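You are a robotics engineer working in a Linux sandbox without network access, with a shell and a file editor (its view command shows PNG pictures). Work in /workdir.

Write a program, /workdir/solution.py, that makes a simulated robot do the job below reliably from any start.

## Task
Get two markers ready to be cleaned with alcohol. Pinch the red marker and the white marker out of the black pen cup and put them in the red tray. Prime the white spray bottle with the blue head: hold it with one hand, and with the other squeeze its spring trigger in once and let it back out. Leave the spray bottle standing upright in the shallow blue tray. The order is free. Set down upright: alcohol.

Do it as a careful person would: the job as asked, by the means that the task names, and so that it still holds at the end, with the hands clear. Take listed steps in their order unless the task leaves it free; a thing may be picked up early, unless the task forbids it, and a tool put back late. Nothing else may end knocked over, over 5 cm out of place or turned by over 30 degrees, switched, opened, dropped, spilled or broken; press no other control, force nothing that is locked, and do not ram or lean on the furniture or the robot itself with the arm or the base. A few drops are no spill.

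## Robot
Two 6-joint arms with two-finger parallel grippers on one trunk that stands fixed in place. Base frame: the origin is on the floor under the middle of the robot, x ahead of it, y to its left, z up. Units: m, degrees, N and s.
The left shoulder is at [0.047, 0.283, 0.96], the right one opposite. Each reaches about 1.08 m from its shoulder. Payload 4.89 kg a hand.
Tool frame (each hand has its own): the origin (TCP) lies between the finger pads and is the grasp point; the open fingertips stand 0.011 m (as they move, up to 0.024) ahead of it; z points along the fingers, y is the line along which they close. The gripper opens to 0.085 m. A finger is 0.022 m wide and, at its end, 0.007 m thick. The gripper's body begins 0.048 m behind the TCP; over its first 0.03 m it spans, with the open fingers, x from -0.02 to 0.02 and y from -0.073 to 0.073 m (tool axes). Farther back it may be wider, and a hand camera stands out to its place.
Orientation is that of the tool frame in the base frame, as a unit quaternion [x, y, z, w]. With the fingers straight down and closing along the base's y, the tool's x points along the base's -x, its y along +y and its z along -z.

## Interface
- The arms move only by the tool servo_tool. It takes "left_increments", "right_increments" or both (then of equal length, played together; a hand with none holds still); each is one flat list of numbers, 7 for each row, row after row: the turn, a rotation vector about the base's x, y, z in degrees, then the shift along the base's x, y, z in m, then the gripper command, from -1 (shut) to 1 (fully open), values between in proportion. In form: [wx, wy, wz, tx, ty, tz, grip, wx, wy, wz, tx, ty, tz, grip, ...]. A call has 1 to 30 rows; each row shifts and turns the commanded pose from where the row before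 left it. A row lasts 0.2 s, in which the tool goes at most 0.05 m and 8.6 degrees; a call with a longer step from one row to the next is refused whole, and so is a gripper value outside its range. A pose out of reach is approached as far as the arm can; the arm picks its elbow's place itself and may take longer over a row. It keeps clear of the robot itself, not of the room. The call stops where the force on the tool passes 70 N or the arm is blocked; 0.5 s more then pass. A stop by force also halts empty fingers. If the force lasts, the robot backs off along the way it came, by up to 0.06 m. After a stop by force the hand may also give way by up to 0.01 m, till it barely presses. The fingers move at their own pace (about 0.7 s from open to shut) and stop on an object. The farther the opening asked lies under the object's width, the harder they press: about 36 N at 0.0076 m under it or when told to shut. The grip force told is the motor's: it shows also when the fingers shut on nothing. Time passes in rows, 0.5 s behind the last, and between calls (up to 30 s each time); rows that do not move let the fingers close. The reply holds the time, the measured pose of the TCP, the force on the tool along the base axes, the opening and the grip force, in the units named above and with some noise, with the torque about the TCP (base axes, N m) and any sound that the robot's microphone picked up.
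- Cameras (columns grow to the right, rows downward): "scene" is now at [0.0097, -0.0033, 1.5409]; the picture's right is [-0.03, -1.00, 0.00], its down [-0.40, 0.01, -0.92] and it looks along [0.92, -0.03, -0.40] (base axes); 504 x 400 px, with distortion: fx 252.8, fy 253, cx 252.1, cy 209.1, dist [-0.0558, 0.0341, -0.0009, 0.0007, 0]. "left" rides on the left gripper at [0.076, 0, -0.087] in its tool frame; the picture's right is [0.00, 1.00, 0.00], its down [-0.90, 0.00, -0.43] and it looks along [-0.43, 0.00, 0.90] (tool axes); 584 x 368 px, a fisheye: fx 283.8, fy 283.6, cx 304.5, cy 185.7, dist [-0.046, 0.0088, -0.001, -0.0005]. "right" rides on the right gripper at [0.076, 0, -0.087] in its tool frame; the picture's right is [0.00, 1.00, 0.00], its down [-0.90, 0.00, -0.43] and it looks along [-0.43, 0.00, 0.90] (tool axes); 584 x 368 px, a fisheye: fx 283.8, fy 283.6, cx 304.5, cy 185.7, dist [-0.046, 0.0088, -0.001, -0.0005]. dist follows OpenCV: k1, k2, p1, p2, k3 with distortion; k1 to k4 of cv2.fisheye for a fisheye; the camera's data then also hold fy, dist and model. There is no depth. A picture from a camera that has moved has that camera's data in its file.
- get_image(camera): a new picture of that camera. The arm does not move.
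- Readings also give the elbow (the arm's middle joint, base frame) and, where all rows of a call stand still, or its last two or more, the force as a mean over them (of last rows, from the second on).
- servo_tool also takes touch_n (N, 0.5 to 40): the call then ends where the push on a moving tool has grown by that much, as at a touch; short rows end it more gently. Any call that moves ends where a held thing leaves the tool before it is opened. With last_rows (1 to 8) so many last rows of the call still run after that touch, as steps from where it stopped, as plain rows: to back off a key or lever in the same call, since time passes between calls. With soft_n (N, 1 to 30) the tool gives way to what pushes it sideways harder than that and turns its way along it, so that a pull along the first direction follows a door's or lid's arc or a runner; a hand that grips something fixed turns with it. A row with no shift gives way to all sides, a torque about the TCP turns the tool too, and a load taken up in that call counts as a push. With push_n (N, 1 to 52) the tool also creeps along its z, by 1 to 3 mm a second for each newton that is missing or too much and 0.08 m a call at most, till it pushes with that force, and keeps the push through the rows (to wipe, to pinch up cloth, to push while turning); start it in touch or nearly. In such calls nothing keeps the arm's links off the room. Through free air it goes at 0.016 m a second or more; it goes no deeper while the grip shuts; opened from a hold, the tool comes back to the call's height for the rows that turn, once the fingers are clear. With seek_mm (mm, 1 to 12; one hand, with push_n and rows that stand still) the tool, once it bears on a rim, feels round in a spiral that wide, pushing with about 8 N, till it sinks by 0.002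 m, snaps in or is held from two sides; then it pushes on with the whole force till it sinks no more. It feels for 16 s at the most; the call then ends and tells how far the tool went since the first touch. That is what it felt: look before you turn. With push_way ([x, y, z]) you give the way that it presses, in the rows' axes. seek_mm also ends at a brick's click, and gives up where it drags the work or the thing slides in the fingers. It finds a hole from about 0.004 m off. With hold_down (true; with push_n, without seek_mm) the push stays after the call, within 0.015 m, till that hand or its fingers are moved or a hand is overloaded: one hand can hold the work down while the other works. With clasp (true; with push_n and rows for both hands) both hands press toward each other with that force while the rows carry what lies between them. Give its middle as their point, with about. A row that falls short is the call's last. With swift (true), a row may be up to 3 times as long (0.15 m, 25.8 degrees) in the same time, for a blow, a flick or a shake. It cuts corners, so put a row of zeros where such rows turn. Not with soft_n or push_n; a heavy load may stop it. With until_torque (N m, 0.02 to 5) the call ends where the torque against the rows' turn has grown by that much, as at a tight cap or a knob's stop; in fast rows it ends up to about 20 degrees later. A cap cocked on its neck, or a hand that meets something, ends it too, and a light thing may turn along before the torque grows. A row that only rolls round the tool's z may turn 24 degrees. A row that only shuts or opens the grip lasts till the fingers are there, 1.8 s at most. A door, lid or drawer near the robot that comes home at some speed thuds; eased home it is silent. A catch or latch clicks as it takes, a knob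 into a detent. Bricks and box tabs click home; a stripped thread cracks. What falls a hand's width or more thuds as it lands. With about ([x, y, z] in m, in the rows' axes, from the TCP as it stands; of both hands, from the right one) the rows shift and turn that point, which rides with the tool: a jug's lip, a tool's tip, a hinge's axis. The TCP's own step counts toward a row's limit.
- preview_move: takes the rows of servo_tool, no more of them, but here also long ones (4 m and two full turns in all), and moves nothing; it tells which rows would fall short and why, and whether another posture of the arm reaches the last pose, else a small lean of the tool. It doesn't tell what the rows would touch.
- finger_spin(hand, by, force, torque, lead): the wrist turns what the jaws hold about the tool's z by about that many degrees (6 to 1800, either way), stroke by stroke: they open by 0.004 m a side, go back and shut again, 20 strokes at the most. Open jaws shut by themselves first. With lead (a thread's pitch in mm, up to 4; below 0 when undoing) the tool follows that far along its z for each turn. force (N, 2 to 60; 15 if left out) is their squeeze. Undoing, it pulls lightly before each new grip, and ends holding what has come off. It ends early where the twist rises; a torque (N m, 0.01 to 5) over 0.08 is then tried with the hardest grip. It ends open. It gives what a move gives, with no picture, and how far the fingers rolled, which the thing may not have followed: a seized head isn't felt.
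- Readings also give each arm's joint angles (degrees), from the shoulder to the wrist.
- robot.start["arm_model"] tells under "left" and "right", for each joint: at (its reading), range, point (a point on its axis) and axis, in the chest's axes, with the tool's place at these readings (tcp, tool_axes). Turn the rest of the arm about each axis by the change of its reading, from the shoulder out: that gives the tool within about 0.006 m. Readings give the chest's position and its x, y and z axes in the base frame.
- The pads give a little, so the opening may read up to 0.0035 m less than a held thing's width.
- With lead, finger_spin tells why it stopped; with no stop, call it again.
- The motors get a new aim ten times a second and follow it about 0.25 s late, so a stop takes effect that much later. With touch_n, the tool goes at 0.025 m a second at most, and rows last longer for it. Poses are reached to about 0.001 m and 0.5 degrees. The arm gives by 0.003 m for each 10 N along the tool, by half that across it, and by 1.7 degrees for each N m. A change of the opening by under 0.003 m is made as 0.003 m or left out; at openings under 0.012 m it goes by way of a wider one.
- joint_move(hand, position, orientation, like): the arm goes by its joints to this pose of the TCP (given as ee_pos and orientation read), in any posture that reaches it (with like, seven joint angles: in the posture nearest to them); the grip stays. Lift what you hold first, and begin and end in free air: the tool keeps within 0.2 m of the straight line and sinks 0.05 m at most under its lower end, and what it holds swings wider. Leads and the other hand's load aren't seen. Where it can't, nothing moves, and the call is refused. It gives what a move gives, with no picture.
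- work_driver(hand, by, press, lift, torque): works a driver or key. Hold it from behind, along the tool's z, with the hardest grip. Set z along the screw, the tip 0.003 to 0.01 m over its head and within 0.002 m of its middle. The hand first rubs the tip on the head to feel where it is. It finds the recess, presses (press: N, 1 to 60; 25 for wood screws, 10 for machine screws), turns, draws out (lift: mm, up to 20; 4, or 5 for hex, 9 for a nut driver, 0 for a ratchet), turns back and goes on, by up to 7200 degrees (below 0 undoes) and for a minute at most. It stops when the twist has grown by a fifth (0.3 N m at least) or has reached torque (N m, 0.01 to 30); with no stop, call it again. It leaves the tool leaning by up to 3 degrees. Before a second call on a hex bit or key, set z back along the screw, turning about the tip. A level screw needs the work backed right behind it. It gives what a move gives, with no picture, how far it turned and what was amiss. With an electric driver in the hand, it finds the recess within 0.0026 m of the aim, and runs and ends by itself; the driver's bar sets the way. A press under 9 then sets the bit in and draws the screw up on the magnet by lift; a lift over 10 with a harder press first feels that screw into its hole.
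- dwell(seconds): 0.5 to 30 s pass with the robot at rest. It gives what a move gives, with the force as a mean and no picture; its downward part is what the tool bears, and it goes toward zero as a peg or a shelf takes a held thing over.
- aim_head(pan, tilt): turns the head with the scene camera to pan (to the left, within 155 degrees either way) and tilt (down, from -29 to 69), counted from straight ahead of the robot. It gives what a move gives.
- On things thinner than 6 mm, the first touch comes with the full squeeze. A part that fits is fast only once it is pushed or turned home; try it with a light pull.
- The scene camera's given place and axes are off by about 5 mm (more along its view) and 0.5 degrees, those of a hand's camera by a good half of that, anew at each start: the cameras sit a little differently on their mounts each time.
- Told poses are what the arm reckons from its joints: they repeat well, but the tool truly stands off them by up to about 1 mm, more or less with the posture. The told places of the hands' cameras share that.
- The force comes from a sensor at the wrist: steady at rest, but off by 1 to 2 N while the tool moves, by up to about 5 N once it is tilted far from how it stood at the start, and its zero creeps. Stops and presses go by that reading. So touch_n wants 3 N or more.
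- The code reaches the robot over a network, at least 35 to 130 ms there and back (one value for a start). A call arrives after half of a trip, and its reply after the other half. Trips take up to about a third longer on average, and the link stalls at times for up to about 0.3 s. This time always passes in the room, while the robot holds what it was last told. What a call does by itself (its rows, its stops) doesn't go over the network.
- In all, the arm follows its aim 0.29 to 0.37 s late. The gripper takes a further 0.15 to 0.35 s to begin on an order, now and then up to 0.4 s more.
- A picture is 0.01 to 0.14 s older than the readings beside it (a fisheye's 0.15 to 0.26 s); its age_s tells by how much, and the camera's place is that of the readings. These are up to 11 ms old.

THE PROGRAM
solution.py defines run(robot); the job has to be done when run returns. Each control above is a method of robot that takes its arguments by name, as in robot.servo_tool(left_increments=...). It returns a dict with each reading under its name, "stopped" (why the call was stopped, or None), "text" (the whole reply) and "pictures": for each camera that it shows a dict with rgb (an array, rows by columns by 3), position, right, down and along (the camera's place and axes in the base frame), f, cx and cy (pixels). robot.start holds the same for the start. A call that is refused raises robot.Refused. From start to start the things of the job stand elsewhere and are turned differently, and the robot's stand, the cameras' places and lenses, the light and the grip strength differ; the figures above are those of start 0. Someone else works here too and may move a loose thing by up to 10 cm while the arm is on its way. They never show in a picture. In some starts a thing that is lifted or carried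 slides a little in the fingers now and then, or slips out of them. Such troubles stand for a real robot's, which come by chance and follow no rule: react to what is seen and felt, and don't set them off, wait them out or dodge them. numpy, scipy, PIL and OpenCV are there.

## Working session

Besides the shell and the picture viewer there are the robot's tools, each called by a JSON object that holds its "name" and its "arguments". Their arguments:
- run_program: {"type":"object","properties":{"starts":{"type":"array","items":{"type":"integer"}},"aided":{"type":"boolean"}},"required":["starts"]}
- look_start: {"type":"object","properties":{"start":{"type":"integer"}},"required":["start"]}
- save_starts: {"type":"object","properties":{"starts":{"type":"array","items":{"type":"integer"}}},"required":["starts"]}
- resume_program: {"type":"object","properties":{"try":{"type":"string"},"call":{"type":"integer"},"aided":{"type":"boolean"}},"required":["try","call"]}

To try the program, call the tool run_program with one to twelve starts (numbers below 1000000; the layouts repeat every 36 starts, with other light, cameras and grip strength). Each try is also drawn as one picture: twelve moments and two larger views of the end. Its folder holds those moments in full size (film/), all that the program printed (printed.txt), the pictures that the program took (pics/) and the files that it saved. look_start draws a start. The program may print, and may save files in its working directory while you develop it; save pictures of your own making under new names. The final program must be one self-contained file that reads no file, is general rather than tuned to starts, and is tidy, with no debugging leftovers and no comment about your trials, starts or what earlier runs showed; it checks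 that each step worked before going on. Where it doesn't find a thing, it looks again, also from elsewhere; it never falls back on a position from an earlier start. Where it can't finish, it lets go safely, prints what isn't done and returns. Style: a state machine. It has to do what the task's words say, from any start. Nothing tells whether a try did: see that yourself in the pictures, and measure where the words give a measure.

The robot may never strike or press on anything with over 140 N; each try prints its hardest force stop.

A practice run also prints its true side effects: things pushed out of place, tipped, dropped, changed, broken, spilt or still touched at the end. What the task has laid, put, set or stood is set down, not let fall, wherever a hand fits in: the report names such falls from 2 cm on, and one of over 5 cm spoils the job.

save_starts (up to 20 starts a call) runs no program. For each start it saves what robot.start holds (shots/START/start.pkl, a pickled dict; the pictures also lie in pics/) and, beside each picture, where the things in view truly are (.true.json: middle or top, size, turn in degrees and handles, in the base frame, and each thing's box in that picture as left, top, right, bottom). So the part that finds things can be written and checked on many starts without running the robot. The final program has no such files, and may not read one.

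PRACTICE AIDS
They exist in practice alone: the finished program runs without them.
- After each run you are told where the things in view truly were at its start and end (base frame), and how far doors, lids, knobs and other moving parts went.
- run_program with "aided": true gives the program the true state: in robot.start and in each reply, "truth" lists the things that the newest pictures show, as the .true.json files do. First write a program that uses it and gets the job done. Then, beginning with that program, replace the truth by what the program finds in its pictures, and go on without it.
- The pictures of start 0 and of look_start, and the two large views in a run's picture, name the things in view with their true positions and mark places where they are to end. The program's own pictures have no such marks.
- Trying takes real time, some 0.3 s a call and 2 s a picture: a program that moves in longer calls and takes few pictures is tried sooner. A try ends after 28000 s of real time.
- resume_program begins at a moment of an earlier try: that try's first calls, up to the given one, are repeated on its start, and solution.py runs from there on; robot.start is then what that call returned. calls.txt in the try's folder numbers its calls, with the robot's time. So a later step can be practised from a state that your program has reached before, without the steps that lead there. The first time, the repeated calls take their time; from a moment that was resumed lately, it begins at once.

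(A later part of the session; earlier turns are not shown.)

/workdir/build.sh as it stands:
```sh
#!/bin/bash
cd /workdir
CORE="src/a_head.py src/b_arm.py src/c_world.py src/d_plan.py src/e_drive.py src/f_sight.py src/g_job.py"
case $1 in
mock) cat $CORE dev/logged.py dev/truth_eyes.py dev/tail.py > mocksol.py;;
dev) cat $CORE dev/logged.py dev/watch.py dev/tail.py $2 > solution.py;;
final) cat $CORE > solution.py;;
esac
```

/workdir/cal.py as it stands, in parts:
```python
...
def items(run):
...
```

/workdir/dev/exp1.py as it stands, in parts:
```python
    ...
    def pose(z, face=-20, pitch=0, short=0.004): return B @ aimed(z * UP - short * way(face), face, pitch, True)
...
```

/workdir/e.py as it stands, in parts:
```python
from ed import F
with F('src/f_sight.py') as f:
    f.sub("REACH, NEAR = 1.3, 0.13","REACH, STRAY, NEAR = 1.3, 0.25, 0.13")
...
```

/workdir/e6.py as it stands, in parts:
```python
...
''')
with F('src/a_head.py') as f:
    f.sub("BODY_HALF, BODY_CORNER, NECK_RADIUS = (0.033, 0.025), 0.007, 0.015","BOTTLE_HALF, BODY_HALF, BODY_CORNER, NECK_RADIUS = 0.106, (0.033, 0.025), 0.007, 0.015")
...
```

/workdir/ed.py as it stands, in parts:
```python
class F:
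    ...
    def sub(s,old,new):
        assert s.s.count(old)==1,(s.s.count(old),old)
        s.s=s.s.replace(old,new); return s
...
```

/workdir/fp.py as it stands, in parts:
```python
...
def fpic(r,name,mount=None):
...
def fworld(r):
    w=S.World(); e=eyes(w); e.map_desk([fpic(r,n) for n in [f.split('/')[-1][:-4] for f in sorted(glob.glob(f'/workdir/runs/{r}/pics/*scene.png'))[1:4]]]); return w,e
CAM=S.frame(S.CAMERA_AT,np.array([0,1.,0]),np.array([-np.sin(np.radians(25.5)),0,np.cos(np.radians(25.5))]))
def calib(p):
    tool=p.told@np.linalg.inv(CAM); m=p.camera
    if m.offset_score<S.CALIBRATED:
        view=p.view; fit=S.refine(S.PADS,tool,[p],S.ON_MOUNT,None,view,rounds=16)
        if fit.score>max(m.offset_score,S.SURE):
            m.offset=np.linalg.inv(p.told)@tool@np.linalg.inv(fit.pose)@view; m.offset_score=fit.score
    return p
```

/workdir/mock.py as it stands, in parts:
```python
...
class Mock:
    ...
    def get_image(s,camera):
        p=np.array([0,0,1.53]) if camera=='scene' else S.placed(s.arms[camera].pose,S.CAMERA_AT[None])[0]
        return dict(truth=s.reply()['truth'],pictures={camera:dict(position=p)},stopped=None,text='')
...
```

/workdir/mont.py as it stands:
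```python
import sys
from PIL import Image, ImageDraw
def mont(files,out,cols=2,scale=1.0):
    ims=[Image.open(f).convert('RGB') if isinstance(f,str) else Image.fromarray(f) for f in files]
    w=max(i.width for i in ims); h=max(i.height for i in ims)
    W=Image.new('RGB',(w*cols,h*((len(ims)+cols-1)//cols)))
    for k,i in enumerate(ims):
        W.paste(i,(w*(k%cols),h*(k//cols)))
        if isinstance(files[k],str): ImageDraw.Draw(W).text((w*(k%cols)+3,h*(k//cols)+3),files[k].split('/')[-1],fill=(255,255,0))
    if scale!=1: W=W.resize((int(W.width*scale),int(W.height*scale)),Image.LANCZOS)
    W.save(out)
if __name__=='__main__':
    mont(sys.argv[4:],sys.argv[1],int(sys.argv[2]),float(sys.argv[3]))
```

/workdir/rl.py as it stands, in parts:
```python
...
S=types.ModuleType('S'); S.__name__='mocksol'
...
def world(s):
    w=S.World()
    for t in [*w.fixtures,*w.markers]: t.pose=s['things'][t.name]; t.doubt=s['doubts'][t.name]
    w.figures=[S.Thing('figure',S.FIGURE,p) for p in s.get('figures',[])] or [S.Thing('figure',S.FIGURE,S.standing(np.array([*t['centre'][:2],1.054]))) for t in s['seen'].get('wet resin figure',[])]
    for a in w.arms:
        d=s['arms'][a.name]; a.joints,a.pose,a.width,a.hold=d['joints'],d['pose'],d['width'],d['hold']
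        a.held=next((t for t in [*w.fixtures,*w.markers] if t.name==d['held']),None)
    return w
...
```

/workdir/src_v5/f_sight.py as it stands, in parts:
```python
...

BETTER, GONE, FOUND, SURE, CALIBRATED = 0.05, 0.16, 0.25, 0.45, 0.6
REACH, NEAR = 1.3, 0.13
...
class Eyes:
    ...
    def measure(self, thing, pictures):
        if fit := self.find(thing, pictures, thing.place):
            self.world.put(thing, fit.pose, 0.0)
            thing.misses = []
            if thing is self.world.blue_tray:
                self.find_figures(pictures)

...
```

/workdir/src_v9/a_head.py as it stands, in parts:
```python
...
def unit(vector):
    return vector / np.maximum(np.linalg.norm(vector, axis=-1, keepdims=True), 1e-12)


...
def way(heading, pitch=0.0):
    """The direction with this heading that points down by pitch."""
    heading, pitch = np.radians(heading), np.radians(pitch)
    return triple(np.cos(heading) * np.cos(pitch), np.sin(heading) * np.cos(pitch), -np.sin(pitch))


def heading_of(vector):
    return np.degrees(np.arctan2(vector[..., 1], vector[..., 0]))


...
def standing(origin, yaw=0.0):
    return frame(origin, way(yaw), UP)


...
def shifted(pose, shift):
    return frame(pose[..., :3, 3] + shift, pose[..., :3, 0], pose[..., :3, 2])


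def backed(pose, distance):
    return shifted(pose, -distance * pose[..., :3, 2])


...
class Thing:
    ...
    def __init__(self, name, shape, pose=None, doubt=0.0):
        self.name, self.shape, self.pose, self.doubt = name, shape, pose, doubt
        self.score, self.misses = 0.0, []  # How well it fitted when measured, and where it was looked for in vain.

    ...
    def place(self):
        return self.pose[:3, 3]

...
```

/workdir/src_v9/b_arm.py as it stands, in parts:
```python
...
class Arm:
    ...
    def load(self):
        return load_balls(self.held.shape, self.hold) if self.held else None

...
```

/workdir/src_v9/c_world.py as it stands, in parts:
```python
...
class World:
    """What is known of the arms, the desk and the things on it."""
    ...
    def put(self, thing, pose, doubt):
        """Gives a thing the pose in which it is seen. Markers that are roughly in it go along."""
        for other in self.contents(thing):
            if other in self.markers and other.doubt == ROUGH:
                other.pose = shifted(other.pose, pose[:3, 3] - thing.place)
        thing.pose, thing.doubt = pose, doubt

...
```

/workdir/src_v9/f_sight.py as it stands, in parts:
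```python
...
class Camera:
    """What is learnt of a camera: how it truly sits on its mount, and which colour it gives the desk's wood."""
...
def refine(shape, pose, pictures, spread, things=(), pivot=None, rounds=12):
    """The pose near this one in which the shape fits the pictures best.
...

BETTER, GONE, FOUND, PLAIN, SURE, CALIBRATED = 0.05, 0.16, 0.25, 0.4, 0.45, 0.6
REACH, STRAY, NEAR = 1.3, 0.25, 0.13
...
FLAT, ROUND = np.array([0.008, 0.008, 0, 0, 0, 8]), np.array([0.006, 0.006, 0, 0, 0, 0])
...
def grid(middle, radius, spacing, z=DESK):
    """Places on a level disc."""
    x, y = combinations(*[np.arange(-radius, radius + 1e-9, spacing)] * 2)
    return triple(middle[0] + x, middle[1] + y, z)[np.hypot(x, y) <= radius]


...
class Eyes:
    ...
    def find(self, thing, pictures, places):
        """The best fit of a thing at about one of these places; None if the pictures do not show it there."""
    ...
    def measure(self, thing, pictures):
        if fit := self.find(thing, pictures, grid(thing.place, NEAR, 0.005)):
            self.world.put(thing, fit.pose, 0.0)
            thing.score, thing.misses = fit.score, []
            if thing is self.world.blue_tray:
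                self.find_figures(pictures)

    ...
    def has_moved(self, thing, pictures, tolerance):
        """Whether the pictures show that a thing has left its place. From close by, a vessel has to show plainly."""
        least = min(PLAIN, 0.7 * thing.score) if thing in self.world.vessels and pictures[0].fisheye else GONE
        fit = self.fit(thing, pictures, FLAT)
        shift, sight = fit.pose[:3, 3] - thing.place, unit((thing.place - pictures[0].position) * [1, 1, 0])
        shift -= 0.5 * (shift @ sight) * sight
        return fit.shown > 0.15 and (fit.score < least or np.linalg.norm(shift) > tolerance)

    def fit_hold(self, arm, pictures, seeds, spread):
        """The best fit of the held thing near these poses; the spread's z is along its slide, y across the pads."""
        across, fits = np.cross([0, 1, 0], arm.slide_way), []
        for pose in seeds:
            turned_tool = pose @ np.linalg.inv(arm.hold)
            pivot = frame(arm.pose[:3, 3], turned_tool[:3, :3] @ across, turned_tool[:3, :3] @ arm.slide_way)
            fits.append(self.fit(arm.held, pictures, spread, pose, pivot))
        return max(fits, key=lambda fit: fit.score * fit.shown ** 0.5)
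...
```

```bash
cd /workdir && cat > /tmp/mva.py <<'E'
import sys; sys.path.insert(0,'/workdir')
from rl import *
from collections import Counter
C=pickle.load(open('/tmp/mv0.pkl','rb'))+pickle.load(open('/tmp/mv1.pkl','rb'))
w=S.World(); SH={t.name:t.shape for t in w.fixtures}
def dist(c,pose):
    sh=pose[:3,3]-c['pose'][:3,3]; sight=S.unit((c['pose'][:3,3]-c['cam'])*[1,1,0]); return np.linalg.norm(sh-0.5*(sh@sight)*sight)
def old(c):
    s,sh,p=c['f']; return sh>.15 and (s<min(.4,.7*c['sc']) or dist(c,p)>.012)
def new(c,plain=.4,tol=lambda c:.012):
    s,sh,p=c['f']
    if sh<=.15: return False
    if s<.16: return True
    if s<plain and c['rv'] and c['rv'][0]>s+.05: p=c['rv'][2]
    return dist(c,p)>tol(c)
def cons(c,plain=.4,tol=lambda c:.012):
    s,sh,p=c['f']
    if sh<=.15: return False
    if s<.16: return True
    if s<plain:
        if not c['rv']: return True
        if c['rv'][0]>s+.05: p=c['rv'][2]
    return dist(c,p)>tol(c)
far=lambda c:max(.012,.025*np.linalg.norm(c['cam']-c['pose'][:3,3]))
for nm,fn in dict(old=old,new=new,cons=cons,new45=lambda c:new(c,.45),newfar=lambda c:new(c,.45,far),consfar=lambda c:cons(c,.45,far)).items():
    k=Counter()
    for c in C:
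        a=fn(c); key=(c['name'][:4],c['blur'])
        if c['mv']==0 and a: k['FA',*key]+=1
        if c['mv']>0 and not a and c['f'][1]>.15: k['miss',*key]+=1
    print(nm,sorted(k.items()))
print(Counter((c['name'],c['blur']) for c in C if c['mv']==0), max(c['dt'] for c in C))
for c in C:
    if (c['mv']==0)==new(c,.45) and c['f'][1]>.15: print(c['r'],c['n'],c['name'],c['blur'],round(c['mv'],3),np.round(c['f'][:2],2),round(dist(c,c['f'][2]),3),c['rv'] and (np.round(c['rv'][:2],2),round(dist(c,c['rv'][2]),3)),round(np.linalg.norm(c['cam']-c['pose'][:3,3]),2))
E
python3 /tmp/mva.py
```

```text
old [(('FA', 'red ', 0), 2), (('FA', 'red ', 1.3), 3), (('miss', 'blue', 0), 2), (('miss', 'pen ', 0), 6), (('miss', 'pen ', 1.3), 6), (('miss', 'red ', 0), 2), (('miss', 'red ', 1.3), 4)]
new [(('miss', 'blue', 0), 2), (('miss', 'pen ', 0), 6), (('miss', 'pen ', 1.3), 6), (('miss', 'red ', 0), 2), (('miss', 'red ', 1.3), 5)]
cons [(('miss', 'blue', 0), 2), (('miss', 'pen ', 0), 6), (('miss', 'pen ', 1.3), 6), (('miss', 'red ', 0), 2), (('miss', 'red ', 1.3), 5)]
new45 [(('miss', 'blue', 0), 2), (('miss', 'pen ', 0), 6), (('miss', 'pen ', 1.3), 6), (('miss', 'red ', 0), 2), (('miss', 'red ', 1.3), 4)]
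newfar [(('miss', 'blue', 0), 5), (('miss', 'pen ', 0), 6), (('miss', 'pen ', 1.3), 6), (('miss', 'red ', 0), 6), (('miss', 'red ', 1.3), 8)]
consfar [(('miss', 'blue', 0), 5), (('miss', 'pen ', 0), 6), (('miss', 'pen ', 1.3), 6), (('miss', 'red ', 0), 6), (('miss', 'red ', 1.3), 8)]
Counter({('pen cup', 0): 81, ('pen cup', 1.3): 81, ('red tray', 0): 50, ('red tray', 1.3): 50, ('blue tray', 0): 26, ('blue tray', 1.3): 26}) 0.30311036109924316
034_start101 77 pen cup 1.3 0.022 [0.55 0.71] 0.011 None 0.25
034_start101 216 blue tray 0 0.022 [0.71 0.92] 0.009 None 0.58
034_start1023 79 pen cup 1.3 0.026 [0.72 0.71] 0.012 None 0.24
034_start1040 71 pen cup 1.3 0.025 [0.7 1. ] 0.012 None 0.37
034_start1075 78 pen cup 0 0.025 [0.7  0.71] 0.011 None 0.24
034_start1151 161 blue tray 0 0.022 [0.52 0.73] 0.012 None 0.47
036_start1056 79 pen cup 0 0.024 [0.66 0.6 ] 0.011 None 0.28
042_start1010 72 pen cup 1.3 0.02 [0.73 1.  ] 0.011 None 0.34
042_start1010 76 pen cup 1.3 0.02 [0.66 0.73] 0.007 None 0.24
034_start104 75 pen cup 0 0.029 [0.72 0.71] 0.011 None 0.24
034_start1144 51 red tray 0 0.024 [0.89 0.81] 0.011 None 0.64
034_start1144 89 red tray 1.3 0.022 [0.82 0.98] 0.012 None 0.65
036_start1020 89 red tray 0 0.028 [0.83 1.  ] 0.011 None 0.51
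042_start1001 87 red tray 1.3 0.06 [0.34 0.66] 0.006 (array([0.37, 0.97]), np.float64(0.041)) 0.58
042_start1003 70 pen cup 0 0.024 [0.73 1.  ] 0.011 None 0.33
042_start1003 70 pen cup 1.3 0.023 [0.66 1.  ] 0.01 None 0.34
042_start1005 77 pen cup 0 0.021 [0.74 1.  ] 0.01 None 0.36
042_start1009 49 red tray 1.3 0.023 [0.81 0.73] 0.011 None 0.5
042_start1092 79 pen cup 0 0.02 [0.69 0.6 ] 0.009 None 0.29
042_start1092 88 red tray 1.3 0.022 [0.74 0.98] 0.011 None 0.52
```

```bash
cd /workdir && cat >> /tmp/mva.py <<'E'
print('-----')
def simple(c):
    s,sh,p=c['f']
    if sh<=.15: return False
    if s<.16: return True
    if s<.45 and c['rv']: s,sh,p=c['rv']
    return dist(c,p)>.012
for c in C:
    if (c['mv']==0)==simple(c) and c['f'][1]>.15 and (c['mv']==0 or c['mv']>.03): print('simple',c['r'],c['n'],c['name'],c['blur'],round(c['mv'],3),np.round(c['f'][:2],2),round(dist(c,c['f'][2]),3),c['rv'] and (np.round(c['rv'][:2],2),round(dist(c,c['rv'][2]),3)))
print('weak unmoved',[(round(c['f'][0],2),c['rv'] and round(c['rv'][0],2),round(1000*dist(c,(c['rv'] or c['f'])[2]))) for c in C if c['mv']==0 and c['f'][0]<.45 and c['f'][1]>.15])
print('unmoved dist',np.percentile([dist(c,c['f'][2]) for c in C if c['mv']==0 and c['f'][1]>.15],[50,90,99,100]), 'hidden',Counter((c['name'],c['mv']>0) for c in C if c['f'][1]<=.15))
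E
python3 /tmp/mva.py | sed -n '/-----/,$p' | sed 's/np.float[0-9]*//g'
```

```text
-----
simple 042_start1001 87 red tray 1.3 0 [0.4  0.98] 0.011 (array([0.39, 0.98]), (0.012))
weak unmoved [((0.44), (0.45), 4), ((0.4), (0.4), 5), ((0.43), (0.43), 8), ((0.41), (0.41), 1), ((0.41), (0.41), 2), ((0.4), (0.39), 12), ((0.39), (0.39), 7), ((0.34), (0.34), 8), ((0.39), (0.39), 7), ((0.34), (0.34), 6), ((0.45), (0.45), 5)]
unmoved dist [0.002 0.004 0.008 0.011] hidden Counter({('blue tray', True): 12, ('blue tray', False): 6})
```

```bash
cd /workdir && python3 - <<'E'
from ed import F
with F('src/f_sight.py') as f:
    f.sub('''        """Whether the pictures show that a thing has left its place. From close by, a vessel has to show plainly."""
        least = min(PLAIN, 0.7 * thing.score) if thing in self.world.vessels and pictures[0].fisheye else GONE
        fit = self.fit(thing, pictures, FLAT)
        shift, sight = fit.pose[:3, 3] - thing.place, unit((thing.place - pictures[0].position) * [1, 1, 0])
        shift -= 0.5 * (shift @ sight) * sight
        return fit.shown > 0.15 and (fit.score < least or np.linalg.norm(shift) > tolerance)
''','''        """Whether the pictures show that a thing has left its place.

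        Some of a vessel's edges may fit at a wrong place too, so from close by a weak fit has to be the best around.
        """
        fit = self.fit(thing, pictures, FLAT)
        if fit.shown < 0.15:
            return False
        if fit.score < SURE and thing in self.world.vessels and pictures[0].fisheye:
            fit, tolerance = self.find(thing, pictures, grid(thing.place, NEAR, 0.005)), 1.5 * tolerance
        if not fit or fit.score < GONE:
            return True
        shift, sight = fit.pose[:3, 3] - thing.place, unit((thing.place - pictures[0].position) * [1, 1, 0])
        return np.linalg.norm(shift - 0.5 * (shift @ sight) * sight) > tolerance
''')
    f.sub("BETTER, GONE, FOUND, PLAIN, SURE, CALIBRATED = 0.05, 0.16, 0.25, 0.4, 0.45, 0.6","BETTER, GONE, FOUND, SURE, CALIBRATED = 0.05, 0.16, 0.25, 0.45, 0.6")
    f.sub("thing.score, thing.misses = fit.score, []","thing.misses = []")
with F('src/a_head.py') as f:
    f.sub("self.score, self.misses = 0.0, []  # How well it fitted when measured, and where it was looked for in vain.","self.misses = []  # Where it was looked for in vain.")
E
grep -n "\.score" src/*.py dev/*.py | grep -v "fit.score\|swung\|slid.score\|watch"; cat > /tmp/t160.py <<'E'
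import sys; sys.path.insert(0,'/workdir')
from fp import *
r='047_start160'
w,e=fworld(r)
cams={'left':S.Camera(),'right':S.Camera()}
pose=S.standing(np.array([0.851,-0.426,S.DESK]),-31.)
for n in ['023_left','026_left','030_left','033_left']: calib(fpic(r,n,cams['left']))
for n in ['243_left','293_left','342_left','391_left','398_left','446_left','495_left']:
    p=fpic(r,n,cams['left']); res=[]
    w.put(w.blue_tray,pose,0.); res.append(bool(e.has_moved(w.blue_tray,[p],0.012)))
    for d in (.03,.05,.1):
        k=0
        for a in range(0,360,45):
            w.put(w.blue_tray,S.shifted(pose,d*S.way(a-31)),0.); k+=e.has_moved(w.blue_tray,[p],0.012)
        res.append(int(k))
    print(n,res)
E
python3 /tmp/t160.py
```

```text
243_left [False, 5, 8, 8]
293_left [False, 7, 8, 8]
342_left [False, 7, 8, 8]
391_left [False, 7, 7, 8]
398_left [False, 7, 8, 8]
446_left [False, 6, 7, 8]
495_left [False, 7, 8, 8]
```

```bash
cd /workdir && ./build.sh final && awk 'length>120' solution.py | wc -l && cp -r src src_v10 && cp solution.py final_v10.py && python3 -c "import solution" && (python3 -m pyflakes solution.py 2>/dev/null; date)
```

```text
0
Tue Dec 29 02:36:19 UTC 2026
```

{"name": "run_program", "arguments": {"starts": [160,171,172,173,174,175,176,177,178,179,180,181]}}

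```text
start 160: the program ran to its end; ended at 643 s after 205 calls; force stops 0; side effects: none; picture: runs/048_start160/film.png
truly, at the start (base frame, m): alcohol sprayer middle [0.683, 0.094, 1.156], turned -23.0 degrees; alcohol sprayer trigger middle [0.656, 0.105, 1.217], turned to -0.0 degrees (shut 0.0, open 20.0); marker pen middle [0.824, 0.18, 1.129], turned 0.0 degrees; red tray middle [0.671, 0.449, 1.067], turned -78.0 degrees; marker pen middle [0.803, 0.192, 1.129], turned 0.0 degrees
truly, at the end (base frame, m): alcohol sprayer middle [0.844, -0.412, 1.16], turned -122.0 degrees; alcohol sprayer trigger middle [0.86, -0.386, 1.221], turned to -0.0 degrees (shut 0.0, open 20.0); drip tray top [0.851, -0.426, 1.054], turned -31.0 degrees; marker pen middle [0.687, 0.452, 1.061], turned -30.0 degrees; red tray middle [0.671, 0.449, 1.067], turned -78.0 degrees; marker pen middle [0.649, 0.445, 1.061], turned -169.0 degrees
truly, parts that move: alcohol sprayer trigger turns from 0 (shut) to 20 (open) degrees: -0 at the start, -0 to 20 on the way, -0 at the end
STAND_BOTTLE: the spray bottle slipped out of the right hand
Both markers lie in the red tray, and the primed spray bottle stands in the blue tray.

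start 171: the program ran to its end; ended at 546 s after 187 calls; force stops 0; side effects: none; picture: runs/048_start171/film.png
truly, at the start (base frame, m): alcohol sprayer middle [0.994, -0.221, 1.156], turned -72.0 degrees; alcohol sprayer trigger middle [0.985, -0.193, 1.217], turned to -0.0 degrees (shut 0.0, open 20.0); drip tray top [0.675, -0.125, 1.054], turned 42.0 degrees; marker pen middle [0.824, 0.13, 1.129], turned 0.0 degrees; red tray middle [0.61, 0.336, 1.067], turned 51.0 degrees; marker pen middle [0.803, 0.142, 1.129], turned 0.0 degrees; wet resin figure middle [0.631, -0.165, 1.08], turned -138.0 degrees; drip tray middle [0.675, -0.125, 1.062], turned 42.0 degrees; wet resin figure middle [0.705, -0.098, 1.08], turned -138.0 degrees
truly, at the end (base frame, m): alcohol sprayer middle [0.664, -0.125, 1.16], turned -46.0 degrees; alcohol sprayer trigger middle [0.644, -0.103, 1.221], turned to -0.0 degrees (shut 0.0, open 20.0); drip tray top [0.675, -0.125, 1.054], turned 42.0 degrees; marker pen middle [0.593, 0.35, 1.061], turned 144.0 degrees; red tray middle [0.61, 0.336, 1.067], turned 51.0 degrees; marker pen middle [0.622, 0.328, 1.061], turned -41.0 degrees
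truly, parts that move: alcohol sprayer trigger turns from 0 (shut) to 20 (open) degrees: -0 at the start, -0 to 20 on the way, -0 at the end
Both markers lie in the red tray, and the primed spray bottle stands in the blue tray.

start 172: the program ran to its end; ended at 550 s after 184 calls; force stops 0; side effects: none; picture: runs/048_start172/film.png
truly, at the start (base frame, m): alcohol sprayer middle [1.02, -0.145, 1.156], turned -78.0 degrees; alcohol sprayer trigger middle [1.014, -0.116, 1.217], turned to -0.0 degrees (shut 0.0, open 20.0); drip tray top [0.69, -0.309, 1.054], turned 138.0 degrees; marker pen middle [0.774, 0.13, 1.129], turned 0.0 degrees; red tray middle [0.852, 0.509, 1.067], turned 111.0 degrees; marker pen middle [0.753, 0.142, 1.129], turned 0.0 degrees; wet resin figure middle [0.66, -0.282, 1.08], turned -42.0 degrees; drip tray middle [0.69, -0.309, 1.062], turned 138.0 degrees; pen cup middle [0.76, 0.13, 1.097], turned 0.0 degrees
truly, at the end (base frame, m): alcohol sprayer middle [0.701, -0.31, 1.16], turned -139.0 degrees; alcohol sprayer trigger middle [0.724, -0.291, 1.221], turned to -0.0 degrees (shut 0.0, open 20.0); drip tray top [0.69, -0.309, 1.054], turned 138.0 degrees; marker pen middle [0.866, 0.515, 1.061], turned 24.0 degrees; red tray middle [0.852, 0.509, 1.067], turned 111.0 degrees; marker pen middle [0.831, 0.502, 1.061], turned -161.0 degrees
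truly, parts that move: alcohol sprayer trigger turns from 0 (shut) to 20 (open) degrees: -0 at the start, -0 to 20 on the way, -0 at the end
Both markers lie in the red tray, and the primed spray bottle stands in the blue tray.

start 173: the program ran to its end; ended at 509 s after 174 calls; force stops 0; side effects: none; picture: runs/048_start173/film.png
truly, at the start (base frame, m): alcohol sprayer middle [0.762, -0.055, 1.156], turned 142.0 degrees; alcohol sprayer trigger middle [0.786, -0.073, 1.217], turned to -0.0 degrees (shut 0.0, open 20.0); drip tray top [0.928, -0.327, 1.054], turned -133.0 degrees; marker pen middle [0.774, 0.18, 1.129], turned 0.0 degrees; red tray middle [0.649, 0.497, 1.067], turned -50.0 degrees; marker pen middle [0.753, 0.192, 1.129], turned 0.0 degrees; pen cup middle [0.76, 0.18, 1.097], turned 0.0 degrees
truly, at the end (base frame, m): alcohol sprayer middle [0.94, -0.331, 1.16], turned 128.0 degrees; alcohol sprayer trigger middle [0.958, -0.355, 1.221], turned to -0.0 degrees (shut 0.0, open 20.0); drip tray top [0.928, -0.327, 1.054], turned -133.0 degrees; marker pen middle [0.631, 0.482, 1.061], turned 36.0 degrees; red tray middle [0.649, 0.497, 1.067], turned -50.0 degrees; marker pen middle [0.662, 0.508, 1.061], turned 40.0 degrees
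truly, parts that move: alcohol sprayer trigger turns from 0 (shut) to 20 (open) degrees: -0 at the start, -0 to 20 on the way, -0 at the end
Both markers lie in the red tray, and the primed spray bottle stands in the blue tray.

start 174: the program ran to its end; ended at 740 s after 231 calls; force stops 0; side effects: none; picture: runs/048_start174/film.png
truly, at the start (base frame, m): alcohol sprayer middle [1.044, -0.159, 1.156], turned 71.0 degrees; drip tray top [0.67, -0.383, 1.054], turned 80.0 degrees; marker pen middle [0.824, 0.13, 1.129], turned 0.0 degrees; red tray middle [0.925, 0.455, 1.067], turned -105.0 degrees; marker pen middle [0.803, 0.142, 1.129], turned 0.0 degrees; wet resin figure middle [0.677, -0.344, 1.08], turned -100.0 degrees
truly, at the end (base frame, m): alcohol sprayer middle [0.682, -0.398, 1.16], turned 161.0 degrees; alcohol sprayer trigger middle [0.711, -0.407, 1.221], turned to -0.0 degrees (shut 0.0, open 20.0); drip tray top [0.67, -0.383, 1.054], turned 80.0 degrees; marker pen middle [0.944, 0.444, 1.061], turned -28.0 degrees; red tray middle [0.925, 0.455, 1.067], turned -105.0 degrees; marker pen middle [0.904, 0.461, 1.061], turned -16.0 degrees
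truly, parts that move: alcohol sprayer trigger turns from 0 (shut) to 20 (open) degrees: -0 at the start, -0 to 20 on the way, -0 at the end
TAKE_BOTTLE: the fingers shut at 0.056 m, which is not the spray bottle
PUT_ASIDE: the spray bottle slipped out of the right hand
Both markers lie in the red tray, and the primed spray bottle stands in the blue tray.

start 175: the program ran to its end; ended at 436 s after 153 calls; force stops 0; side effects: none; picture: runs/048_start175/film.png
truly, at the start (base frame, m): alcohol sprayer middle [0.885, -0.135, 1.156], turned 178.0 degrees; drip tray top [0.807, -0.311, 1.054], turned 74.0 degrees; marker pen middle [0.824, 0.13, 1.129], turned 0.0 degrees; red tray middle [0.874, 0.364, 1.067], turned -136.0 degrees; marker pen middle [0.803, 0.142, 1.129], turned 0.0 degrees
truly, at the end (base frame, m): alcohol sprayer middle [0.81, -0.323, 1.16], turned 157.0 degrees; alcohol sprayer trigger middle [0.837, -0.335, 1.221], turned to -0.0 degrees (shut 0.0, open 20.0); drip tray top [0.807, -0.311, 1.054], turned 74.0 degrees; marker pen middle [0.863, 0.376, 1.061], turned -138.0 degrees; red tray middle [0.874, 0.364, 1.067], turned -136.0 degrees; marker pen middle [0.888, 0.351, 1.061], turned -47.0 degrees
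truly, parts that move: alcohol sprayer trigger turns from 0 (shut) to 20 (open) degrees: -0 at the start, -0 to 20 on the way, -0 at the end
Both markers lie in the red tray, and the primed spray bottle stands in the blue tray.

start 176: the program ran to its end; ended at 449 s after 151 calls; force stops 0; side effects: none; picture: runs/048_start176/film.png
truly, at the start (base frame, m): alcohol sprayer middle [0.676, -0.159, 1.156], turned -121.0 degrees; alcohol sprayer trigger middle [0.691, -0.133, 1.217], turned to -0.0 degrees (shut 0.0, open 20.0); drip tray top [0.784, -0.477, 1.054], turned -52.0 degrees; marker pen middle [0.774, 0.08, 1.129], turned 0.0 degrees; red tray middle [0.797, 0.379, 1.067], turned -107.0 degrees; marker pen middle [0.753, 0.092, 1.129], turned 0.0 degrees; pen cup middle [0.76, 0.08, 1.097], turned 0.0 degrees
truly, at the end (base frame, m): alcohol sprayer middle [0.788, -0.463, 1.16], turned -150.0 degrees; alcohol sprayer trigger middle [0.814, -0.448, 1.221], turned to -0.0 degrees (shut 0.0, open 20.0); drip tray top [0.784, -0.477, 1.054], turned -53.0 degrees; marker pen middle [0.807, 0.377, 1.061], turned -19.0 degrees; red tray middle [0.797, 0.379, 1.067], turned -107.0 degrees; marker pen middle [0.773, 0.389, 1.061], turned -17.0 degrees
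truly, parts that move: alcohol sprayer trigger turns from 0 (shut) to 20 (open) degrees: -0 at the start, -0 to 20 on the way, -0 at the end
Both markers lie in the red tray, and the primed spray bottle stands in the blue tray.

start 177: the program ran to its end; ended at 680 s after 227 calls; force stops 0; side effects: none; picture: runs/048_start177/film.png
truly, at the start (base frame, m): alcohol sprayer middle [0.995, -0.18, 1.156], turned 87.0 degrees; drip tray top [0.693, -0.291, 1.054], turned -129.0 degrees; marker pen middle [0.824, 0.13, 1.129], turned 0.0 degrees; red tray middle [1.006, 0.425, 1.067], turned 61.0 degrees; marker pen middle [0.803, 0.142, 1.129], turned 0.0 degrees; wet resin figure middle [0.668, -0.322, 1.08], turned 51.0 degrees; drip tray middle [0.693, -0.291, 1.062], turned -129.0 degrees; wet resin figure middle [0.731, -0.244, 1.08], turned 51.0 degrees
truly, at the end (base frame, m): alcohol sprayer middle [0.707, -0.288, 1.16], turned 149.0 degrees; alcohol sprayer trigger middle [0.733, -0.303, 1.221], turned to -0.0 degrees (shut 0.0, open 20.0); drip tray top [0.693, -0.291, 1.054], turned -129.0 degrees; marker pen middle [0.998, 0.432, 1.061], turned -41.0 degrees; red tray middle [1.006, 0.425, 1.067], turned 61.0 degrees; marker pen middle [1.014, 0.4, 1.061], turned 155.0 degrees
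truly, parts that move: alcohol sprayer trigger turns from 0 (shut) to 20 (open) degrees: -0 at the start, -0 to 20 on the way, -0 at the end
Both markers lie in the red tray, and the primed spray bottle stands in the blue tray.

start 178: the program ran to its end; ended at 665 s after 221 calls; force stops 0; side effects: none; picture: runs/048_start178/film.png
truly, at the start (base frame, m): alcohol sprayer middle [0.854, -0.179, 1.156], turned 22.0 degrees; alcohol sprayer trigger middle [0.827, -0.191, 1.217], turned to -0.0 degrees (shut 0.0, open 20.0); drip tray top [0.909, -0.443, 1.054], turned -19.0 degrees; marker pen middle [0.874, 0.18, 1.129], turned 0.0 degrees; red tray middle [0.747, 0.445, 1.067], turned -152.0 degrees; marker pen middle [0.853, 0.192, 1.129], turned 0.0 degrees
truly, at the end (base frame, m): alcohol sprayer middle [0.902, -0.431, 1.16], turned -108.0 degrees; alcohol sprayer trigger middle [0.911, -0.402, 1.221], turned to -0.0 degrees (shut 0.0, open 20.0); drip tray top [0.909, -0.443, 1.054], turned -19.0 degrees; marker pen middle [0.758, 0.424, 1.061], turned -63.0 degrees; red tray middle [0.747, 0.445, 1.067], turned -152.0 degrees; marker pen middle [0.74, 0.459, 1.061], turned -64.0 degrees
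truly, parts that move: alcohol sprayer trigger turns from 0 (shut) to 20 (open) degrees: -0 at the start, -0 to 20 on the way, -0 at the end
Both markers lie in the red tray, and the primed spray bottle stands in the blue tray.

start 179: the program ran to its end; ended at 544 s after 179 calls; force stops 0; side effects: none; picture: runs/048_start179/film.png
truly, at the start (base frame, m): alcohol sprayer middle [0.991, -0.094, 1.156], turned -64.0 degrees; alcohol sprayer trigger middle [0.978, -0.067, 1.217], turned to -0.0 degrees (shut 0.0, open 20.0); drip tray top [0.597, -0.298, 1.054], turned -153.0 degrees; marker pen middle [0.774, 0.18, 1.129], turned 0.0 degrees; red tray middle [0.809, 0.522, 1.067], turned -98.0 degrees; marker pen middle [0.753, 0.192, 1.129], turned 0.0 degrees; wet resin figure middle [0.561, -0.316, 1.08], turned 27.0 degrees
truly, at the end (base frame, m): alcohol sprayer middle [0.601, -0.28, 1.16], turned -71.0 degrees; alcohol sprayer trigger middle [0.592, -0.252, 1.221], turned to -0.0 degrees (shut 0.0, open 20.0); drip tray top [0.597, -0.298, 1.054], turned -153.0 degrees; marker pen middle [0.786, 0.525, 1.061], turned -10.0 degrees; red tray middle [0.809, 0.522, 1.067], turned -98.0 degrees; marker pen middle [0.82, 0.52, 1.061], turned -9.0 degrees; wet resin figure middle [0.561, -0.316, 1.08], turned 27.0 degrees
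truly, parts that move: alcohol sprayer trigger turns from 0 (shut) to 20 (open) degrees: -0 at the start, -0 to 20 on the way, -0 at the end
Both markers lie in the red tray, and the primed spray bottle stands in the blue tray.

start 180: the program ran to its end; ended at 448 s after 151 calls; force stops 0; side effects: none; picture: runs/048_start180/film.png
truly, at the start (base frame, m): alcohol sprayer middle [0.686, 0.008, 1.156], turned 61.0 degrees; alcohol sprayer trigger middle [0.672, -0.018, 1.217], turned to -0.0 degrees (shut 0.0, open 20.0); drip tray top [0.688, -0.376, 1.054], turned -63.0 degrees; marker pen middle [0.824, 0.13, 1.129], turned 0.0 degrees; red tray middle [0.914, 0.451, 1.067], turned 163.0 degrees; marker pen middle [0.803, 0.142, 1.129], turned 0.0 degrees; wet resin figure middle [0.661, -0.322, 1.08], turned 117.0 degrees
truly, at the end (base frame, m): alcohol sprayer middle [0.672, -0.372, 1.16], turned 26.0 degrees; alcohol sprayer trigger middle [0.645, -0.386, 1.221], turned to -0.0 degrees (shut 0.0, open 20.0); drip tray top [0.688, -0.376, 1.054], turned -63.0 degrees; marker pen middle [0.92, 0.472, 1.061], turned 84.0 degrees; red tray middle [0.914, 0.451, 1.067], turned 163.0 degrees; marker pen middle [0.909, 0.437, 1.061], turned -109.0 degrees
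truly, parts that move: alcohol sprayer trigger turns from 0 (shut) to 20 (open) degrees: -0 at the start, -0 to 20 on the way, -0 at the end
Both markers lie in the red tray, and the primed spray bottle stands in the blue tray.

start 181: the program ran to its end; ended at 477 s after 154 calls; force stops 0; side effects: none; picture: runs/048_start181/film.png
truly, at the start (base frame, m): alcohol sprayer middle [0.926, -0.051, 1.156], turned 44.0 degrees; alcohol sprayer trigger middle [0.905, -0.072, 1.217], turned to -0.0 degrees (shut 0.0, open 20.0); drip tray top [0.695, -0.234, 1.054], turned 47.0 degrees; marker pen middle [0.824, 0.08, 1.129], turned 0.0 degrees; red tray middle [0.855, 0.287, 1.067], turned 155.0 degrees; marker pen middle [0.803, 0.092, 1.129], turned 0.0 degrees; wet resin figure middle [0.654, -0.278, 1.08], turned -133.0 degrees; drip tray middle [0.695, -0.234, 1.062], turned 47.0 degrees; wet resin figure middle [0.722, -0.205, 1.08], turned -133.0 degrees
truly, at the end (base frame, m): alcohol sprayer middle [0.664, -0.228, 1.16], turned -27.0 degrees; alcohol sprayer trigger middle [0.637, -0.215, 1.221], turned to -0.0 degrees (shut 0.0, open 20.0); drip tray top [0.695, -0.234, 1.054], turned 47.0 degrees; marker pen middle [0.844, 0.267, 1.061], turned -115.0 degrees; red tray middle [0.855, 0.287, 1.067], turned 155.0 degrees; marker pen middle [0.857, 0.304, 1.061], turned -117.0 degrees
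truly, parts that move: alcohol sprayer trigger turns from 0 (shut) to 20 (open) degrees: -0 at the start, -0 to 20 on the way, -0 at the end
Both markers lie in the red tray, and the primed spray bottle stands in the blue tray.
```

```bash
cd /workdir && ls runs/048_start174/pics | grep png | sed 's/.png//' | tail -n +36 | tr '\n' ' '; echo; ls runs/048_start160/pics | grep png | sed 's/.png//' | tail -n +36 | tr '\n' ' '; echo;  ls runs/048_start175/pics | grep png | sed 's/.png//' | tail -n +30 | tr '\n' ' '
```

```text
138_right 148_scene 150_right 153_right 156_right 160_right 165_left 166_right 176_scene 179_right 181_right 184_right 189_right 194_left 195_right 206_scene 208_right 210_right 214_right 220_right 230_left 231_right 243_left 244_right 246_left 250_left 251_right 261_scene 263_right 267_right 273_right 
134_left 144_right 145_left 155_right 156_left 167_scene 169_right 172_right 178_right 183_right 195_scene 198_right 202_right 206_right 208_right 216_left 217_right 219_left 223_left 224_right 233_scene 235_right 239_right 242_right 
098_left 101_left 106_left 115_right 116_left 127_scene 130_left 132_left 135_left 141_right 151_left 152_right 164_left 165_right 176_scene 178_right 182_right 186_right 
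```

```bash
cd /workdir && A=runs/048_start174/pics; B=runs/048_start160/pics; C=runs/048_start175/pics; python3 mont.py /tmp/m.png 4 0.68 $A/138_right.png $A/148_scene.png $A/150_right.png $A/160_right.png $A/165_left.png $A/166_right.png $A/176_scene.png $A/179_right.png $B/155_right.png $B/156_left.png $B/167_scene.png $B/183_right.png $B/195_scene.png $B/198_right.png $C/130_left.png $C/132_left.png
```

```text
(no output)
```

View /tmp/m.png

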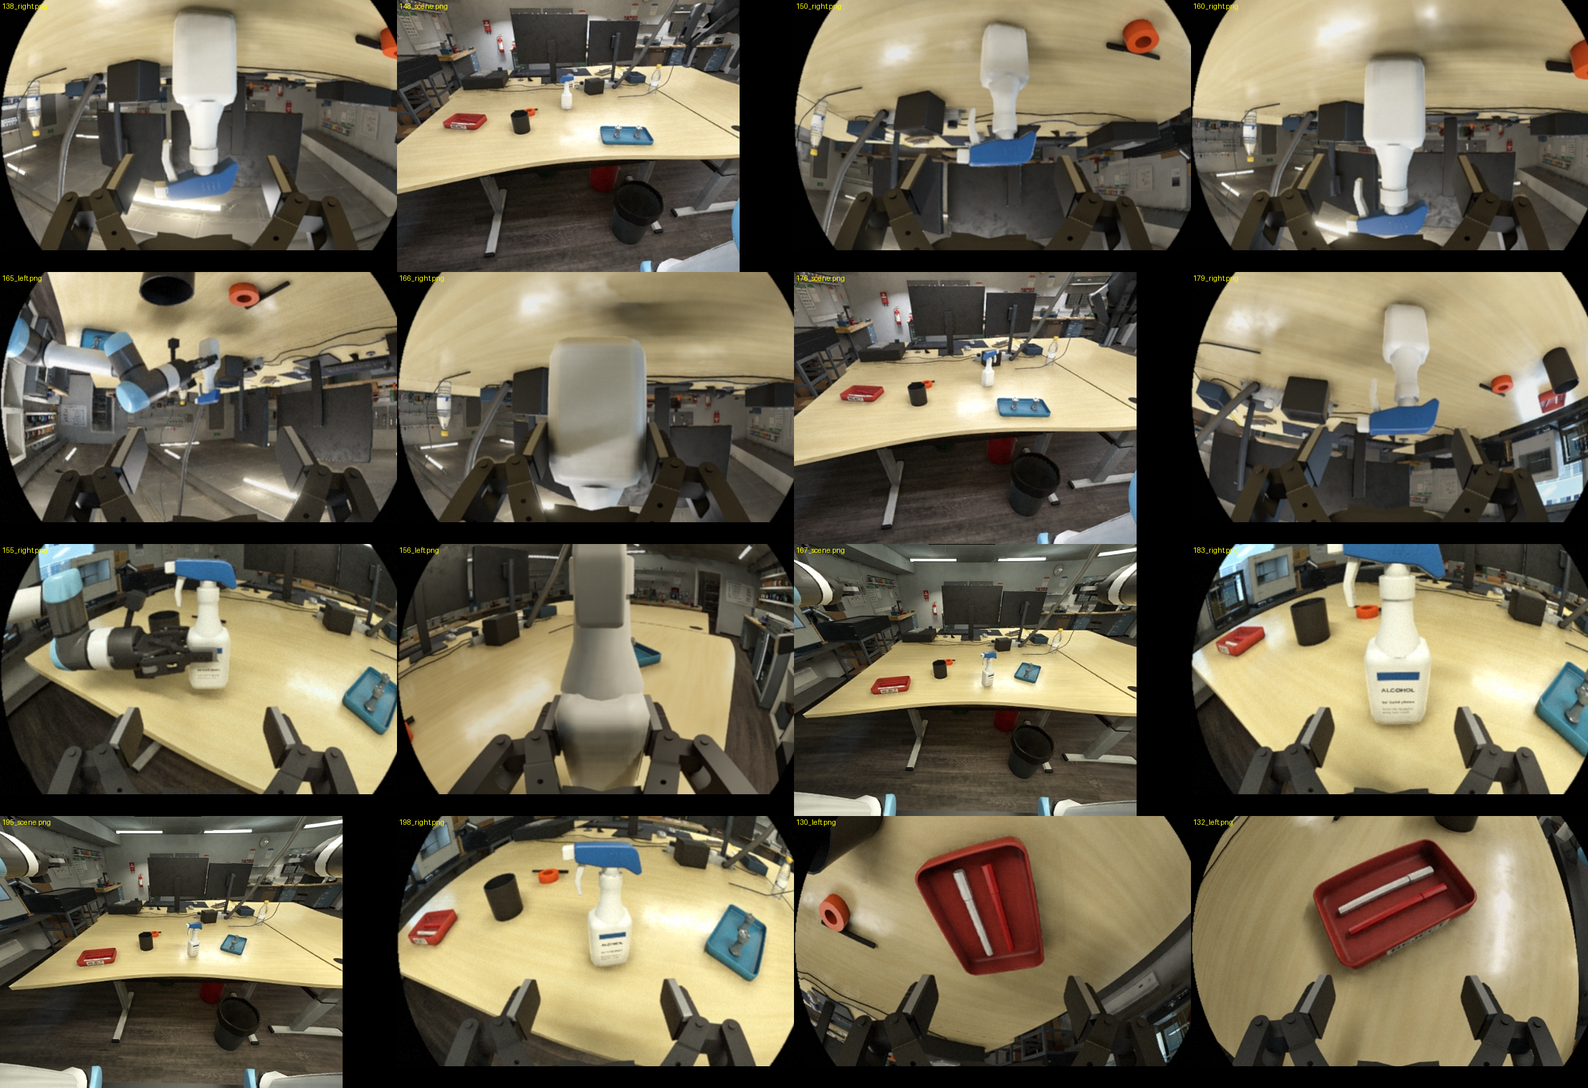

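```bash
cd /workdir && sed -n '/^class Grip/,/^def tray_spots/p' src/d_plan.py; awk '$4=="get_image"{n++} {print $0, ($4=="get_image"?n:"")}' runs/048_start174/calls.txt | sed -n 104,128p | tr '\n' ';'; cat > /tmp/t174.py <<'E'
import sys; sys.path.insert(0,'/workdir')
from fp import *
r='048_start174'
w,e=fworld(r)
cams={'left':S.Camera(),'right':S.Camera()}
names=[f.split('/')[-1][:-4] for f in sorted(glob.glob(f'/workdir/runs/{r}/pics/*t.png'))][2:]
print(names[:16])
true=S.standing(np.array([1.044,-0.159,S.DESK])-0.010*S.way(251),251.); print(true[:2,3])
for ns in ([names[i:i+3] for i in (6,9,12)]+[['138_right'],['150_right','153_right','156_right'],['160_right']]):
    pics=[calib(fpic(r,n,cams[n.split('_')[1]])) for n in ns]
    f=S.refine(S.BOTTLE,true,pics,S.FLAT,[])
    print(ns,round(f.score,2),round(f.shown,2),f.pose[:2,3].round(4),round(float(S.heading_of(f.pose[:3,0])),1))
for n in ('138_right','160_right'):
    tool=fpic(r,n).told@np.linalg.inv(CAM); goal=S.backed(tool,-0.09); print(n,(np.linalg.inv(true)@goal)[:3].round(3))
E
python3 /tmp/t174.py
```

```text
class Grip:
    """A way to hold the bottle by its body, shoulder or neck. Face 0 is from behind, 180 from the nozzle's side.

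    Some cannot stand the bottle; they serve to fetch one that lies too far off.
    """

    def __init__(self, arm, height, face, short, flipped, pitch, camera_up=None):
        self.arm, self.flipped, self.fetches = arm, flipped, camera_up is not None
        if height == BODY:
            room = KNUCKLE_DEPTH * np.cos(np.radians(pitch)) - KNUCKLE_HALF * np.sin(np.radians(abs(pitch)))
            short = max(short, BODY_HALF[face % 180 != 0] - room)
        camera_up = camera_up if self.fetches else flipped
        self.pose = self.first_pose = aimed(height * UP - short * way(face), face, pitch, camera_up)
        self.width = {SHOULDER: 0.042, NECK: 2 * NECK_RADIUS}.get(height, 2 * BODY_HALF[face % 180 == 0])
        self.frees_trigger = height == BODY and face % 180 == 0 and flipped and pitch <= 10 and self.leaves_room()
        self.opening = next((width for width in (OPEN, NARROW) if width > self.width and self.fits(width)), None)
        self.cost = {FOOT: 1.0, BODY: 0.0, SHOULDER: 2.0, NECK: 1.0}[height]
        self.cost += 0.3 * (face % 180 != 0) + 0.1 * (face == 180) + 0.6 * (not flipped) + abs(pitch) / 100
        self.cost += 50 * max(short - 0.008, 0) + 2.5 * (self.opening == NARROW) + REGRIP_COST * self.fetches

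    def fits(self, opening):
        """Whether the hand comes in this far open and shuts without meeting the trigger or the head."""
        bottle, top = (Thing("", Shape(prisms), np.eye(4)) for prisms in (BOTTLE.prisms, BOTTLE.prisms[2:]))
        stages = [(backed(self.pose, back), opening) for back in (0, 0.02, 0.04)]
        for pose, width in stages + [(self.pose, (opening + self.width) / 2), (self.pose, self.width)]:
            hand = hand_balls(width)
            centres = placed(pose, hand[:, :3])
            if min(np.min((bottle.distance(centres) - hand[:, 3])[PAD_BALLS:]) + 0.003,
                   np.min(top.distance(centres) - hand[:, 3])) < 0.003:
                return False
        return True

    def leaves_room(self):
        """Whether the other hand fits in at the trigger."""
        own, other = hand_balls(self.width), hand_balls(OPEN)
        gaps = Cloud(placed(self.pose, own[:, :3]), own[:, 3]).distance(placed(trigger_pose(90, 0), other[:, :3]))
        return np.min(gaps - other[:, 3]) > HAND_GAP + 0.002

    def slid(self):
        """This grip as the bottle now sits in the fingers."""
        grip = copy.copy(self)
        grip.pose = np.linalg.inv(self.arm.hold)
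        distance, angle = apart(grip.pose, self.first_pose)
        grip.frees_trigger = self.frees_trigger and distance < 0.012 and angle < 10 and grip.leaves_room()
        return grip


def usable_grips(world, *tables):
    rows = [row for table in tables for row in itertools.product(*table)]
    return [grip for *kind, style in rows for arm in world.arms if (grip := Grip(arm, *kind, *style)).opening]


def standing_grips(world):
    body = [BODY], FACES, (0.008, 0.018), [(True, 0), (True, 10), (True, 18), (False, 28), (False, 38)]
    neck = ([NECK], range(0, 360, 15), [0.006, 0.012],
            [(True, 0), (True, 12), (True, 24), (False, 14), (False, 24), (False, 32)])
    shoulder = [SHOULDER], range(75, 286, 15), [0.011], [(True, 0), (True, 8), (False, 16)]
    return usable_grips(world, body, neck, shoulder)


def fetching_grips(world):
    both = (False, True)
    body = [BODY], FACES, [0.008], itertools.product([False], np.linspace(-52.5, 52.5, 15), both)
    foot = [FOOT], FACES, [0.010], itertools.product(both, np.linspace(-72, -30, 7), both)
    neck = [NECK], range(0, 360, 10), [0.006], itertools.product([False], (-30, -15, 0), both)
    return usable_grips(world, body, foot, neck)


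def grip_cost(world, grip, feet, lift=GRIP_LIFT, margin=0.004, rough=False):
    """What it costs to take or leave the bottle with this grip at each of these poses; inf where it cannot be done."""
    arm, poses = grip.arm, feet @ grip.pose
    stages = [poses, backed(poses, GRIP_RUN), shifted(poses, lift * UP)]
    joints = [arm.inverse(stage, grip.flipped) for stage in stages]
    carries = (np.abs(joints[0][:, 5]) < LEVEL_ROLL) | (feet[:, 2, 2] < 0.9)
    cost = np.where(carries, sum(strain(rows) for rows in joints) / 2, np.inf)
    if rough:
        return cost
    joints.append(arm.inverse(shifted(poses, (stages[1] - poses)[..., :3, 3] / 2), grip.flipped))
    gap = np.full(len(poses), FAR)
    for rows in joints:
        rows[~np.isfinite(cost) | (gap < margin)] = np.nan
        gap = np.minimum(gap, world.clearance(arm, rows, grip.opening, without=[world.bottle]))
    return np.where(gap > margin, cost + 2 * shortfall(gap, 0.015), np.inf)


def tray_spots(world):
104 300.8 s servo_tool ;105 300.9 s get_image 32;106 308.3 s servo_tool ;107 314.7 s servo_tool ;108 314.8 s get_image 33;109 319.8 s servo_tool ;110 322.6 s servo_tool ;111 325.4 s servo_tool ;112 330.3 s servo_tool ;113 333.1 s servo_tool ;114 338.7 s servo_tool ;115 339.9 s aim_head ;116 339.9 s get_image 34;117 346.3 s servo_tool ;118 346.4 s get_image 35;119 352.8 s servo_tool ;120 355.8 s servo_tool ;121 355.9 s get_image 36;122 358.8 s servo_tool ;123 358.9 s get_image 37;124 372.6 s servo_tool ;125 378.8 s servo_tool ;126 378.9 s get_image 38;127 383.6 s servo_tool ;128 386.4 s servo_tool ;['013_right', '017_right', '021_right', '026_left', '028_left', '032_left', '036_left', '039_left', '042_left', '046_right', '049_right', '053_right', '059_left', '069_right', '070_left', '084_left']
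[ 1.047 -0.15 ]
['036_left', '039_left', '042_left'] 0.59 0.99 [ 1.05  -0.153] -103.8
['046_right', '049_right', '053_right'] 0.15 0.07 [ 1.064 -0.136] -125.8
['059_left', '069_right', '070_left'] 0.39 0.4 [ 1.051 -0.154] -118.7
['138_right'] 0.37 1.0 [ 1.055 -0.151] -98.8
['150_right', '153_right', '156_right'] 0.47 0.89 [ 1.047 -0.141] -106.9
['160_right'] 0.4 0.86 [ 1.052 -0.141] -105.0
138_right [[ 0.057 -0.978 -0.198  0.004]
 [-0.274 -0.206  0.939 -0.009]
 [-0.96   0.001 -0.279  0.118]]
160_right [[ 0.022 -0.999 -0.033 -0.008]
 [-0.474 -0.039  0.88  -0.02 ]
 [-0.88  -0.004 -0.474  0.073]]
```

```bash
cd /workdir && cat > solution.py <<'E'
def run(robot):
    print([l for l in robot.start["text"].split("\n") if l.startswith("right") or "stop" in l or "heard" in l])
    for c in ("right", "scene"):
        r = robot.get_image(camera=c)
    print([t for t in r["truth"] if "sprayer" in t["name"]])
E
```

```text
(no output)
```

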